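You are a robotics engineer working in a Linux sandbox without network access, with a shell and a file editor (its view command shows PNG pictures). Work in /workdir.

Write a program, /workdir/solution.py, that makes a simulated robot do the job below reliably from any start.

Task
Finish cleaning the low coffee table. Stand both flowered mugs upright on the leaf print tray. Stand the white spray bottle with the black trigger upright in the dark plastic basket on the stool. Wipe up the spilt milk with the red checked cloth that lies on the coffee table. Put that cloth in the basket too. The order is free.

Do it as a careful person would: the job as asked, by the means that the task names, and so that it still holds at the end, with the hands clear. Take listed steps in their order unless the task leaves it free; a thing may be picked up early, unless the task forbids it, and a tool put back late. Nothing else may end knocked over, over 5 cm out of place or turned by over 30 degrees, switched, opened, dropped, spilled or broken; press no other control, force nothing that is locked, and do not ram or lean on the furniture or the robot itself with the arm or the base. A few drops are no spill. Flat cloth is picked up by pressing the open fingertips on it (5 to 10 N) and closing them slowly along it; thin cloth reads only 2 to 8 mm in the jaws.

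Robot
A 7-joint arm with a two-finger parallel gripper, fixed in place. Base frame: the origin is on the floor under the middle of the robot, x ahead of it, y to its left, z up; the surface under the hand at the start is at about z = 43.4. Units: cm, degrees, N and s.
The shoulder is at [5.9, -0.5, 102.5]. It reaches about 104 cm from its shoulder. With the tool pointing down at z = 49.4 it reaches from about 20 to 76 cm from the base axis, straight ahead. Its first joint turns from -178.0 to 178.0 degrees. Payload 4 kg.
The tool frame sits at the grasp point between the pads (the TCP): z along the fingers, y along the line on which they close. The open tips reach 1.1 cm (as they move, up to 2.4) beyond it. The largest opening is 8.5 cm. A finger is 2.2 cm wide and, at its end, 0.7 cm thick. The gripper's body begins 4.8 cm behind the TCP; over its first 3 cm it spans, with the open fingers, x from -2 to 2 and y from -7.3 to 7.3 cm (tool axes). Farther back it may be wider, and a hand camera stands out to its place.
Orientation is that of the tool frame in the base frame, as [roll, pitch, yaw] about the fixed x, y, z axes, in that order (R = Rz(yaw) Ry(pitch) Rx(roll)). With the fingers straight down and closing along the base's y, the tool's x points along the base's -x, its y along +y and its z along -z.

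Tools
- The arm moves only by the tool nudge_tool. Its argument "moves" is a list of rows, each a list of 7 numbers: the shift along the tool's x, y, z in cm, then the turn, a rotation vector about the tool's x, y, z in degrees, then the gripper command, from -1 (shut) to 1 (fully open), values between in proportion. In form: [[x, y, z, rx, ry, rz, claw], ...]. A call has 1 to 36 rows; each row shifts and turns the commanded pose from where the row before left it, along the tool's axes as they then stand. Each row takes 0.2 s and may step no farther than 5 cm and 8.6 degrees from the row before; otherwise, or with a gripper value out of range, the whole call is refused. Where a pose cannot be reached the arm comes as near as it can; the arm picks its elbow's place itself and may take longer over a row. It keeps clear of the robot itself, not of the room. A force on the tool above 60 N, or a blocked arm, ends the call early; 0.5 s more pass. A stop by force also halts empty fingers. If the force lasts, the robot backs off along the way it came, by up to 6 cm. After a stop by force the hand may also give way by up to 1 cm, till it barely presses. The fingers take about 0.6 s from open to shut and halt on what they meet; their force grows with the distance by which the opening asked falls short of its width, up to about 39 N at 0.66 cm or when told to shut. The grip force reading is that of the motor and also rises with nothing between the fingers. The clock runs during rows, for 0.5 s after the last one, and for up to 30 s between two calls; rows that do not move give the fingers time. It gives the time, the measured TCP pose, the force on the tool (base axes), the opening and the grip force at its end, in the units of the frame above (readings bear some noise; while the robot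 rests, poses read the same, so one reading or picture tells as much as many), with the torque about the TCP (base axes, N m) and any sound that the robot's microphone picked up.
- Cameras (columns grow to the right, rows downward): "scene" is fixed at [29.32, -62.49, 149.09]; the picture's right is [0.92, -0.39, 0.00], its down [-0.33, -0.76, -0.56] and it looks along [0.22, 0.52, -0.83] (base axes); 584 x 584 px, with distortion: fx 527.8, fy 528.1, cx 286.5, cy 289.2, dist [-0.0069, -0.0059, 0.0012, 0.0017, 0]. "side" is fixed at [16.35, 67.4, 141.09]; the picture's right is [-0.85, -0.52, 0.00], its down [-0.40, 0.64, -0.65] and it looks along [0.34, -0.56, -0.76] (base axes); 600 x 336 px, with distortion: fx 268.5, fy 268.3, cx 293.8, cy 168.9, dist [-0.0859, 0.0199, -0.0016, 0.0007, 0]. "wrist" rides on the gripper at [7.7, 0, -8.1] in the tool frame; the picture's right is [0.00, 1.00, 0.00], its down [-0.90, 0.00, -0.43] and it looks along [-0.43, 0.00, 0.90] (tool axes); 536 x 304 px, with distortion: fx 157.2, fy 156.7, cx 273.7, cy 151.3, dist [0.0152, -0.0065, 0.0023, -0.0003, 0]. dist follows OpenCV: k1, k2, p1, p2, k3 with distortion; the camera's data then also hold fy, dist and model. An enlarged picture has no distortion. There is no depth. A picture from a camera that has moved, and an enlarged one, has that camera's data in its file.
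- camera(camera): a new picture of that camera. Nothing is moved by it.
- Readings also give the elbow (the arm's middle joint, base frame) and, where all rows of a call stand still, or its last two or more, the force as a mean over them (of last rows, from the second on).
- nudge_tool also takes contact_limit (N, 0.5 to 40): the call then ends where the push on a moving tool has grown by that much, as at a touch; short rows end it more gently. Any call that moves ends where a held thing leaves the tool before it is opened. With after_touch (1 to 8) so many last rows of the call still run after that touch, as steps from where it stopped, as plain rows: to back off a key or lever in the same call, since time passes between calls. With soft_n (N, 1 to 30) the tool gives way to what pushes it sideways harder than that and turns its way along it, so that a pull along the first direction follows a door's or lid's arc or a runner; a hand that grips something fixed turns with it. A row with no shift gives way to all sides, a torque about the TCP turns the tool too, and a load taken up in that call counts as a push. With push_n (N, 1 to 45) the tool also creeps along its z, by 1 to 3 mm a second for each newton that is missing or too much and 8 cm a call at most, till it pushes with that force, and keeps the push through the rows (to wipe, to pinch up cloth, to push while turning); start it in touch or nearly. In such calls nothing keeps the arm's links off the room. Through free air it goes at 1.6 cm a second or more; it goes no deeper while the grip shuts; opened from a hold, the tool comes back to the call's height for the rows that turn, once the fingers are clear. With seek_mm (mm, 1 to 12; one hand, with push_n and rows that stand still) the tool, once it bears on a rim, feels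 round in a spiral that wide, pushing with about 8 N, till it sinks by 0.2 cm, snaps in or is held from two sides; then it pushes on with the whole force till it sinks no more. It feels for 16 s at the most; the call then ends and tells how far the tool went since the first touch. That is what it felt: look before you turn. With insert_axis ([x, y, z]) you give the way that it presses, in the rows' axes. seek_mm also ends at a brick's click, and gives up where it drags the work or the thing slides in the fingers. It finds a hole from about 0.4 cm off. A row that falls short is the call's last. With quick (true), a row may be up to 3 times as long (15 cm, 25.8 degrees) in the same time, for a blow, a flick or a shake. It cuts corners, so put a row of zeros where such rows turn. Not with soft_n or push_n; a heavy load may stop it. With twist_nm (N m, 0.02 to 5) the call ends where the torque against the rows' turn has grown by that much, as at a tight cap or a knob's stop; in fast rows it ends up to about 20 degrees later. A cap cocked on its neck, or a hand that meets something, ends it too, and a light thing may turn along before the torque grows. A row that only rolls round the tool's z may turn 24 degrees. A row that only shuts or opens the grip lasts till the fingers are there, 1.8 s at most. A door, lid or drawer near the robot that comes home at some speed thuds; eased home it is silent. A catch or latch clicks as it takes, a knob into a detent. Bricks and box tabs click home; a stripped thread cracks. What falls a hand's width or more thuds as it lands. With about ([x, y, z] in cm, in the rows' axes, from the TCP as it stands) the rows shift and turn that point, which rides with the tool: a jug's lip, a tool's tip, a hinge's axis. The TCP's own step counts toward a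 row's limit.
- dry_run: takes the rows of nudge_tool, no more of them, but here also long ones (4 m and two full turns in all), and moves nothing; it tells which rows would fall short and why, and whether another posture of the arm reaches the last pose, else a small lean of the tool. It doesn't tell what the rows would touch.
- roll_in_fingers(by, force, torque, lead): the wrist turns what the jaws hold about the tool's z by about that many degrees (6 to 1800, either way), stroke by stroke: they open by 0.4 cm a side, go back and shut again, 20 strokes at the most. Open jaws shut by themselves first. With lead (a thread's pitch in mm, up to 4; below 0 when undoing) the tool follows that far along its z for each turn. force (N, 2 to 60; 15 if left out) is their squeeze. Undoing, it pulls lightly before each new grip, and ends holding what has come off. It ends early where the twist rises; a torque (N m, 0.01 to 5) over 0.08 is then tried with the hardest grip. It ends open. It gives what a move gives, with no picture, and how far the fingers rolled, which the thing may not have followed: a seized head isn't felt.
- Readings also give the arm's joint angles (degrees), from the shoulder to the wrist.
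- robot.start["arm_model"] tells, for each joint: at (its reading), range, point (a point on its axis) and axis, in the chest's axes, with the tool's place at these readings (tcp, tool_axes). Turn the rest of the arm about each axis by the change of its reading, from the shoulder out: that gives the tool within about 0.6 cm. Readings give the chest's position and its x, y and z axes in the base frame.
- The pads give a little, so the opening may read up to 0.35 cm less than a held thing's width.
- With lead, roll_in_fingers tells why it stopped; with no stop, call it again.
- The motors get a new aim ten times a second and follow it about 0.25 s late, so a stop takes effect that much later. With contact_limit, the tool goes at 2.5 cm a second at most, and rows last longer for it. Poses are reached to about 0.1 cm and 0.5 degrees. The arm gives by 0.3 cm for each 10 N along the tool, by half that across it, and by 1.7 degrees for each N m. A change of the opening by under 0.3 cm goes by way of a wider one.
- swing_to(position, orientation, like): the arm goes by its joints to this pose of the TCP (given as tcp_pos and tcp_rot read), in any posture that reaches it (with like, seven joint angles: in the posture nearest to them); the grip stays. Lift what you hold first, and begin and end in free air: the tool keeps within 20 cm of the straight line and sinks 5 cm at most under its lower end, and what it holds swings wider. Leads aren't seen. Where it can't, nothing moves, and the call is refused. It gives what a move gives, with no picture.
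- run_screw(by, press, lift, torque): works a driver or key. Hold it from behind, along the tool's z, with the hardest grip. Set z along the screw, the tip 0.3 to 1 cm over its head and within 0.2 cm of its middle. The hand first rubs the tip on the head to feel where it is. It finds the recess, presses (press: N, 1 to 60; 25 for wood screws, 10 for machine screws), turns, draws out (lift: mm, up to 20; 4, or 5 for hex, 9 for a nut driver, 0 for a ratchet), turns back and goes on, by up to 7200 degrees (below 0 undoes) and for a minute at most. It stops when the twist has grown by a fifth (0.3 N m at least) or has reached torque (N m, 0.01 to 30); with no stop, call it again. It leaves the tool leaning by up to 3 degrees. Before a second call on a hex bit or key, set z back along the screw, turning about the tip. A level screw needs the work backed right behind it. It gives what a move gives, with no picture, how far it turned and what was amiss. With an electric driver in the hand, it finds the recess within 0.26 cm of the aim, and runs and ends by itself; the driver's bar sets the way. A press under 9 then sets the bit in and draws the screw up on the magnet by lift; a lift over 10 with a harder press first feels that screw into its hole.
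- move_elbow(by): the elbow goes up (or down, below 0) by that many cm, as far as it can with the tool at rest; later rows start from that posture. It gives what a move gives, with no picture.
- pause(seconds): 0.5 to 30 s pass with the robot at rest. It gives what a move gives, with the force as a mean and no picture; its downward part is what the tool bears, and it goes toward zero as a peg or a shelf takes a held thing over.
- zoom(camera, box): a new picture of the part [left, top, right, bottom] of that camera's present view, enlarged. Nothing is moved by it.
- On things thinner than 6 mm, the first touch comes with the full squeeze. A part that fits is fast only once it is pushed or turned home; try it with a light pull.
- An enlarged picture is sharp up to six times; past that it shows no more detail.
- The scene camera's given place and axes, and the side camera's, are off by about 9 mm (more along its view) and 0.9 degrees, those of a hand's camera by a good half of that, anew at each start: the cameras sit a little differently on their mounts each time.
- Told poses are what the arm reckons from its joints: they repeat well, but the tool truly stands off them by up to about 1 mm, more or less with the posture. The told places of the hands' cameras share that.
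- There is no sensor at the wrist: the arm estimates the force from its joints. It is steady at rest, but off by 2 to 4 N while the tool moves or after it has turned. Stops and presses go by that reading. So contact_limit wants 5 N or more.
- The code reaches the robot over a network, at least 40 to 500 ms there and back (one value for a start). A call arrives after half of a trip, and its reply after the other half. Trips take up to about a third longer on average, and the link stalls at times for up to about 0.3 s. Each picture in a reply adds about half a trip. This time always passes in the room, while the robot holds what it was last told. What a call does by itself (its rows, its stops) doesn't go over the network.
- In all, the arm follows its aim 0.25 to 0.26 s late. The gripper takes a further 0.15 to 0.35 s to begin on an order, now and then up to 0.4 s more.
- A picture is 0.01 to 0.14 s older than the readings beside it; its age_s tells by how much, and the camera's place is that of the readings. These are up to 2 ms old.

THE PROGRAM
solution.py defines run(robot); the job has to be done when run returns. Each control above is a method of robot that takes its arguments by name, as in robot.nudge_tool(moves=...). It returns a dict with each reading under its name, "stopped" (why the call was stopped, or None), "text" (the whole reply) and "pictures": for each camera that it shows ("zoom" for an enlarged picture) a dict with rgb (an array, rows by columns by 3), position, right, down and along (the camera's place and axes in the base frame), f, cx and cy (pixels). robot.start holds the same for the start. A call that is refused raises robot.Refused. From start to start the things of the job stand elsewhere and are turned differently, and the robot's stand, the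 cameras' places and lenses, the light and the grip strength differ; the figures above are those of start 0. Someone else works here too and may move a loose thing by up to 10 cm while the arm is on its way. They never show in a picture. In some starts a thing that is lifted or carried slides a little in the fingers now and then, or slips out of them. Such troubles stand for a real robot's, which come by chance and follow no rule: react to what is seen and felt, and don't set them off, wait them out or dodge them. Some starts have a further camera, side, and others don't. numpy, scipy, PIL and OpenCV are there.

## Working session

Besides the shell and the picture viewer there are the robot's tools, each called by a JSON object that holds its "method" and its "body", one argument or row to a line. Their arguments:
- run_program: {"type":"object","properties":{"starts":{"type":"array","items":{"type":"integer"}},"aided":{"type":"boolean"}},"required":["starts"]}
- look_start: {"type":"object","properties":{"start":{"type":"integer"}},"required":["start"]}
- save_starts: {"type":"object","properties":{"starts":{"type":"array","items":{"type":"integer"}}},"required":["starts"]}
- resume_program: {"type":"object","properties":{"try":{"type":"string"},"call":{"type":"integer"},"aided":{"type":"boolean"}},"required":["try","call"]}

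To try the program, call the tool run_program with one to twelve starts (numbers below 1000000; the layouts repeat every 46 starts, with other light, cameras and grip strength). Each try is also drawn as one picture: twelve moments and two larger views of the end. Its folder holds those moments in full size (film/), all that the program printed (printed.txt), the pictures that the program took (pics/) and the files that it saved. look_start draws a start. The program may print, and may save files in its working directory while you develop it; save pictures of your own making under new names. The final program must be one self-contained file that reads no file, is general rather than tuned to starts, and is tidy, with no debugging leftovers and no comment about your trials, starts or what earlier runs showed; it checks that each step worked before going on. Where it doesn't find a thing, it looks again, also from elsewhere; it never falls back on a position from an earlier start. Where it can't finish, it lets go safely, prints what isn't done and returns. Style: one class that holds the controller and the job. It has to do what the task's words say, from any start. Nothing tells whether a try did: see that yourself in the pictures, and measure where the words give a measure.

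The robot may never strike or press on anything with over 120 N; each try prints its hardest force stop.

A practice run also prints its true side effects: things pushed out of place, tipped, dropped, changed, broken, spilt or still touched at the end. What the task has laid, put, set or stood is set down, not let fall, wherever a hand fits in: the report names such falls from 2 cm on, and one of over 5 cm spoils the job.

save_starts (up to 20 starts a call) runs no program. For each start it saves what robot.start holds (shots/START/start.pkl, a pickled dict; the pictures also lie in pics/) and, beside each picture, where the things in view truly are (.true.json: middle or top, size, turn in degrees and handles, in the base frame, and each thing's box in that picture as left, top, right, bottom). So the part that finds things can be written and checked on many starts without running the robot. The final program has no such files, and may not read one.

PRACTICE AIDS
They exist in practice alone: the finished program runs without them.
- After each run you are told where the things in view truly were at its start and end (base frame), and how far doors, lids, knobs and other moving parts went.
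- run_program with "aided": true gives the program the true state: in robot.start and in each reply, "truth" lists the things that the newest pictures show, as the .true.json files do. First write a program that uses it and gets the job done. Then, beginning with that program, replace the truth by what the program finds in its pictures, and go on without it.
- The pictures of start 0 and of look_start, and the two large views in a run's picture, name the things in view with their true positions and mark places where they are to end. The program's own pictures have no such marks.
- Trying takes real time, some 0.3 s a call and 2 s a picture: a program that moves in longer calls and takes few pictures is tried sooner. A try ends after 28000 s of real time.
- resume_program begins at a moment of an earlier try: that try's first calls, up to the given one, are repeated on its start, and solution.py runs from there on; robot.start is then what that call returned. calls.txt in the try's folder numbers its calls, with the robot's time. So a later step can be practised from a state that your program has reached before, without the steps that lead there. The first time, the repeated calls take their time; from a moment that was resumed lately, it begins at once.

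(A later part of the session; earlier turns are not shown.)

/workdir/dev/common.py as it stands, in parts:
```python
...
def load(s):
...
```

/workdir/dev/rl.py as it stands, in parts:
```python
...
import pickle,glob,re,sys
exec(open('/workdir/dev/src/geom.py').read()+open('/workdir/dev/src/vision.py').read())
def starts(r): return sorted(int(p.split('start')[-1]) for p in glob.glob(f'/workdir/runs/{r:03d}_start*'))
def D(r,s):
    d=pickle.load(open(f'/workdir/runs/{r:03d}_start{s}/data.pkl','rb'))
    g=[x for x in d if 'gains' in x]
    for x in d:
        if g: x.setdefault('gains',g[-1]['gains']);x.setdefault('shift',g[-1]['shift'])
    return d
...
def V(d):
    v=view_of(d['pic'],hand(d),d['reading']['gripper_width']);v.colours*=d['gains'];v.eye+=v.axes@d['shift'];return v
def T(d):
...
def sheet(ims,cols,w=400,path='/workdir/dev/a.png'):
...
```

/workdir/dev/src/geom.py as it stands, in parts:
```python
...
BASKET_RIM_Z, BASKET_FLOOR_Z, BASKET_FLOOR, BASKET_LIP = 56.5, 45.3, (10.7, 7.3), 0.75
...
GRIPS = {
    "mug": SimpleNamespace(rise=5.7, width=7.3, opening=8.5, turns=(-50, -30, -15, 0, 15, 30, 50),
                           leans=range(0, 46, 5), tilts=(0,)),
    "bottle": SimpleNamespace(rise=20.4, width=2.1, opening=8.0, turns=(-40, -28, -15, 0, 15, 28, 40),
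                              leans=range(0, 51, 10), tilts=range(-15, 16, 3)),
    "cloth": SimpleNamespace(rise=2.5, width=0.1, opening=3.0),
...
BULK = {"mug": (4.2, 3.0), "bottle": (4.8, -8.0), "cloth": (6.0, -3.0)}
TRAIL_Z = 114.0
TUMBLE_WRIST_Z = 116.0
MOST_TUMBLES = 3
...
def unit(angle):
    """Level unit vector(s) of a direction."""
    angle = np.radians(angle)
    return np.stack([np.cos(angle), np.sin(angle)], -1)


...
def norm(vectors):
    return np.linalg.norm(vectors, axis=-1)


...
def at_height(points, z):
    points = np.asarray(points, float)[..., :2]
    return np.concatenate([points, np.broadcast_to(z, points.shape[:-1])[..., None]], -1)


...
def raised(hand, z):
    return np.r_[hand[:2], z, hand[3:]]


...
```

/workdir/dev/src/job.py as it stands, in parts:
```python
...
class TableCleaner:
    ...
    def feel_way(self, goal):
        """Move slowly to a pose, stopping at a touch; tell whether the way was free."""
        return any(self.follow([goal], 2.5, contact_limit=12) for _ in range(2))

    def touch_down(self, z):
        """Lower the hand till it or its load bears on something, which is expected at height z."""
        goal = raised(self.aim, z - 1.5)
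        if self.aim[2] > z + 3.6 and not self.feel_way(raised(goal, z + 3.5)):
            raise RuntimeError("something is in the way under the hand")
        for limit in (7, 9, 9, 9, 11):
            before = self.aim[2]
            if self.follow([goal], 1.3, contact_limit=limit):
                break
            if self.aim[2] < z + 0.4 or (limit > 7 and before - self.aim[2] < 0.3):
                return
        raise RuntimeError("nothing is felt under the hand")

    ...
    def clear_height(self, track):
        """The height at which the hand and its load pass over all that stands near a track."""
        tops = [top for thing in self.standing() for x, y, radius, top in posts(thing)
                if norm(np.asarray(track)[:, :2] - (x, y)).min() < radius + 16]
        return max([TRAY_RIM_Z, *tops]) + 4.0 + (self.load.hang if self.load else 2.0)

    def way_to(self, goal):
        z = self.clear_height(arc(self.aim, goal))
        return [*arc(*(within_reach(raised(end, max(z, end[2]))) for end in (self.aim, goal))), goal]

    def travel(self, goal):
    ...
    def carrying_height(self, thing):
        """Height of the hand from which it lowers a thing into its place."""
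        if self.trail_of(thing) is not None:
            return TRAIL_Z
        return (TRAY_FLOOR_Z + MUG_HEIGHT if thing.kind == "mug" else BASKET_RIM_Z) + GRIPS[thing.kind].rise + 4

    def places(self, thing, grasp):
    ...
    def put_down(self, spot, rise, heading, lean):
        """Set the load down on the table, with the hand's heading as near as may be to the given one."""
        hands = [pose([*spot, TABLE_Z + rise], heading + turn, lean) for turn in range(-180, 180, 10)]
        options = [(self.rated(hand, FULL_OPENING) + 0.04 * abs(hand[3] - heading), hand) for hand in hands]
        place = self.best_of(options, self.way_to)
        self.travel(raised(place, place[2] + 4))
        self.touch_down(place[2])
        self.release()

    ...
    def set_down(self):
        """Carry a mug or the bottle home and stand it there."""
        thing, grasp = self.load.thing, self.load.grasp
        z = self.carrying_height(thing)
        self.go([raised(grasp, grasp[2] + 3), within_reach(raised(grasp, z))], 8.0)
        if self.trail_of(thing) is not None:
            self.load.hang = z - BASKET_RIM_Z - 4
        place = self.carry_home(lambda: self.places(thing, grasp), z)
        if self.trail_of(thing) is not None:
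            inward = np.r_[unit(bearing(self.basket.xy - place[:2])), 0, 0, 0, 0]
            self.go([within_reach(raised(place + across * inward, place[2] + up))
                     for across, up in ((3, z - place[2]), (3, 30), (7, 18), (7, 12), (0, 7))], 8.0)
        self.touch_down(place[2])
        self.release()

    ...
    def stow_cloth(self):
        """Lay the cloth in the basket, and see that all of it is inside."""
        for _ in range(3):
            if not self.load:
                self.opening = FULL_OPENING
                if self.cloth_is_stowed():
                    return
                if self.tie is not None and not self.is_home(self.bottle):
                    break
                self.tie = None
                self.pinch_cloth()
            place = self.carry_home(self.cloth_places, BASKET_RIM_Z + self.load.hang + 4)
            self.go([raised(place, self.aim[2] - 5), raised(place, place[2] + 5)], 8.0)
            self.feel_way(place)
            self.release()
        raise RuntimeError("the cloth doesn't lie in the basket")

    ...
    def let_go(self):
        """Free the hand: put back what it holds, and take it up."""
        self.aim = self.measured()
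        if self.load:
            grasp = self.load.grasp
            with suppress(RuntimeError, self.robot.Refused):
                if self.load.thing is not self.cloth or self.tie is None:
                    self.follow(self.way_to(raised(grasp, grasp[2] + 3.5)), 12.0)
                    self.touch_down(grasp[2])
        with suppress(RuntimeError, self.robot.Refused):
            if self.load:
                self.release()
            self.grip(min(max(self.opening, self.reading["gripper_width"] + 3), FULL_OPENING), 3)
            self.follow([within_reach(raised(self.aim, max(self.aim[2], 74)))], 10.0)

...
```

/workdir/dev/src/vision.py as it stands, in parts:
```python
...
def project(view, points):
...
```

View /workdir/dev/a.png

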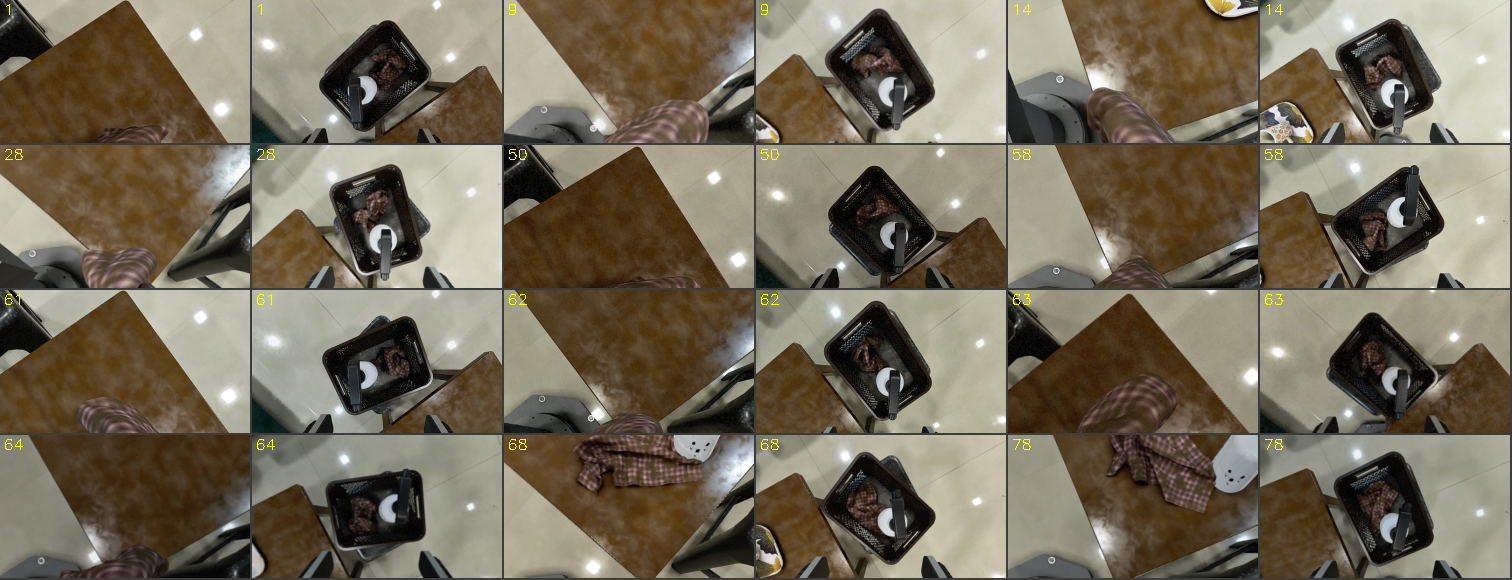

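```bash
cd /workdir/dev; python3 - <<'E'
def rep(a,b):
    global s
    assert s.count(a)==1,(s.count(a),a);s=s.replace(a,b)
p='src/job.py';s=open(p).read()
rep('''        if self.aim[2] > z + 3.6 and not self.feel_way(raised(goal, z + 3.5)):''','''        if self.aim[2] > z + HEADROOM + 0.2 and not self.feel_way(raised(goal, z + HEADROOM)):''')
rep("+ 4.0 + (self.load.hang if self.load else 2.0)","+ HEADROOM + (self.load.hang if self.load else 0.5)")
rep("+ GRIPS[thing.kind].rise + 4\n","+ GRIPS[thing.kind].rise + HEADROOM\n")
rep("self.travel(raised(place, place[2] + 4))","self.travel(raised(place, place[2] + HEADROOM))")
rep("self.load.hang = z - BASKET_RIM_Z - 4","self.load.hang = z - BASKET_RIM_Z - HEADROOM")
rep("BASKET_RIM_Z + self.load.hang + 4)","BASKET_RIM_Z + self.load.hang + HEADROOM)")
rep("self.way_to(raised(grasp, grasp[2] + 3.5))","self.way_to(raised(grasp, grasp[2] + HEADROOM))")
open(p,'w').write(s)
p='src/geom.py';s=open(p).read()
rep("TRAIL_Z = 114.0\n","# Gap under a carried thing, which may have slid down in the fingers.\nHEADROOM = 5.5\nTRAIL_Z = 114.0\n")
open(p,'w').write(s)
E
cat > t8.py <<'E'
exec(open('rl.py').read())
ims=[]
for s in (0,20,23):
    L=[x for x in D(28,s) if 'free_mug' in x['tag'] and ('inspect' in x['tag'] or 'glance' in x['tag'])]
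    for x in (L[:4]+L[-1:]*3)[:4]:
        v=V(x);m=min([t for t in T(x) if t.kind=='mug'],key=lambda t:norm(t.xy-x['thing'].xy));P=at_height(m.xy+2*unit(m.yaw),46);p=project(v,P);r=int(13*v.focal[0]/norm(v.eye-P))
        ims.append(cv2.getRectSubPix(np.uint8(255*(x['pic']['rgb']/255)**.75),(2*r,2*r),tuple(map(float,p))))
sheet(ims,4,330)
E
python3 t8.py
```

```text
(no output)
```

View /workdir/dev/a.png

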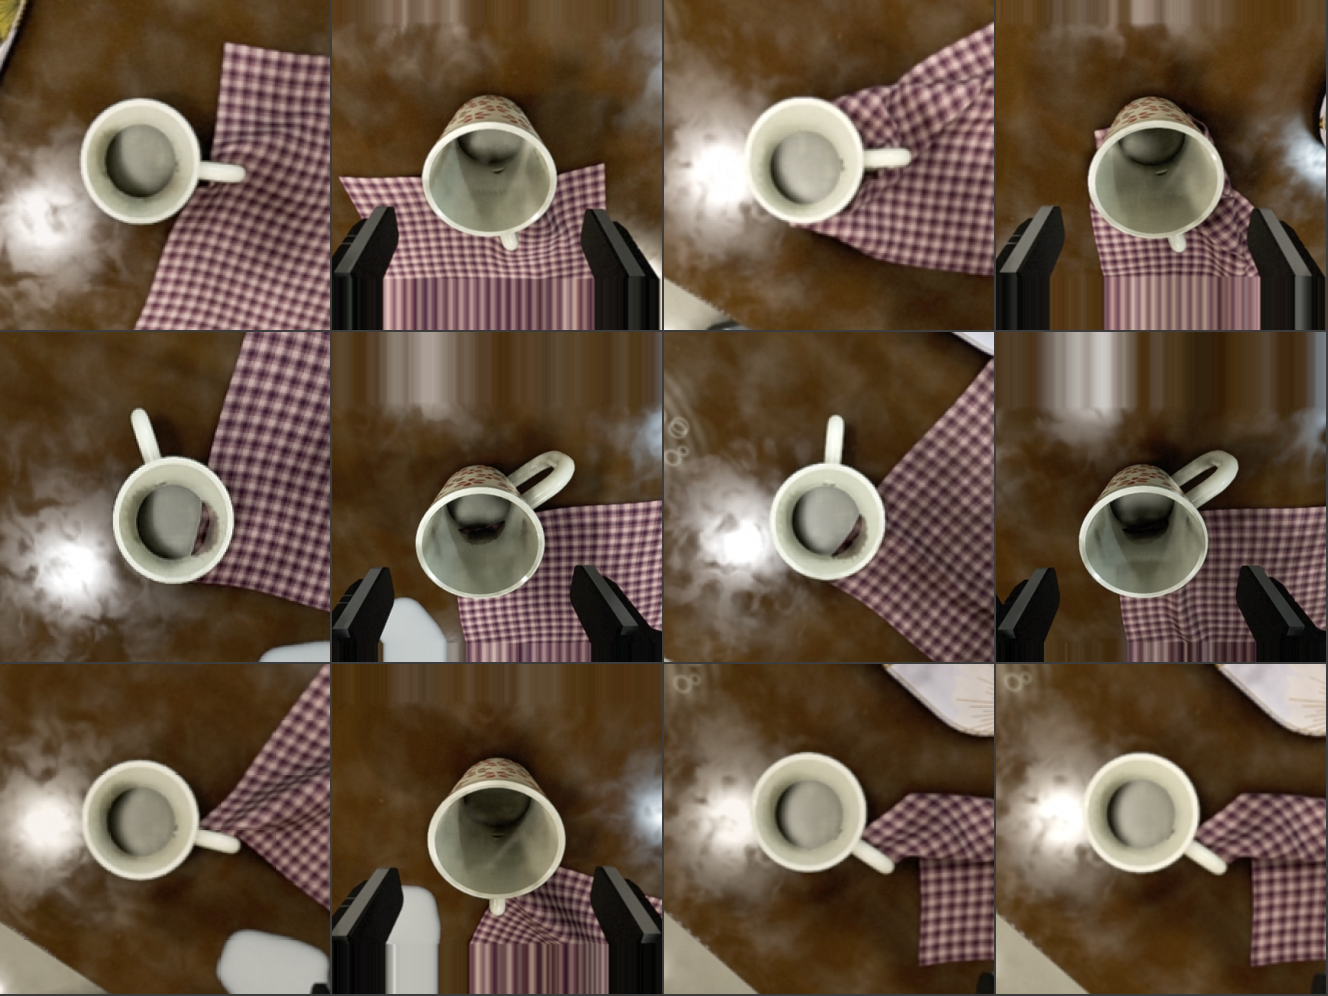

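```bash
cd /workdir/dev; ls; ls src; cat build.sh; wc -l src/*.py
```

```text
a.png
b.png
base.py
bb.pkl
build.sh
common.py
err.pkl
fallen.pkl
fallen2.pkl
fv.py
gains.pkl
job_before_ctx5.py
lg.py
lib.py
mkb.py
o1
o2
pv.py
rl.py
s0.png
s1.png
s2.png
s3.png
s4.png
s5.png
show.py
sol_019.py
sol_028.py
sol_031.py
src
t1.py
t2.py
t3.py
t4.py
t5.py
t6.py
t7.py
t8.py
v1.py
v10.py
v11.py
v12.py
v13.py
v2.py
v3.py
v4.py
v5.py
v6.py
v7.py
v8.py
v9.py
w1.py
w2.py
zs.py
zz.py
aided.py
devlog.py
devrun.py
exp1.py
exp10.py
exp11.py
exp12.py
exp13.py
exp14.py
exp15.py
exp16.py
exp17.py
exp18.py
exp2.py
exp3.py
exp4.py
exp5.py
exp6.py
exp7.py
exp8.py
exp9.py
expbase.py
geom.py
job.py
vision.py
xb.py
#!/bin/sh
# build.sh final | dev | expN
cd /workdir/dev/src
case $1 in
final) cat geom.py vision.py job.py > ../../solution.py;;
dev) cat geom.py vision.py job.py devlog.py devrun.py > ../../solution.py;;
*) cat geom.py vision.py job.py devlog.py devrun.py xb.py $1.py > ../../solution.py;;
esac
python3 -m py_compile ../../solution.py && wc -l ../../solution.py; rm -rf ../../__pycache__
   169 src/aided.py
    34 src/devlog.py
    64 src/devrun.py
    27 src/exp1.py
    25 src/exp10.py
    21 src/exp11.py
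    17 src/exp12.py
    36 src/exp13.py
    43 src/exp14.py
    45 src/exp15.py
    50 src/exp16.py
    49 src/exp17.py
    44 src/exp18.py
    40 src/exp2.py
    28 src/exp3.py
    23 src/exp4.py
    17 src/exp5.py
    27 src/exp6.py
    17 src/exp7.py
    30 src/exp8.py
    17 src/exp9.py
    17 src/expbase.py
   246 src/geom.py
   747 src/job.py
   402 src/vision.py
    33 src/xb.py
  2268 total
```

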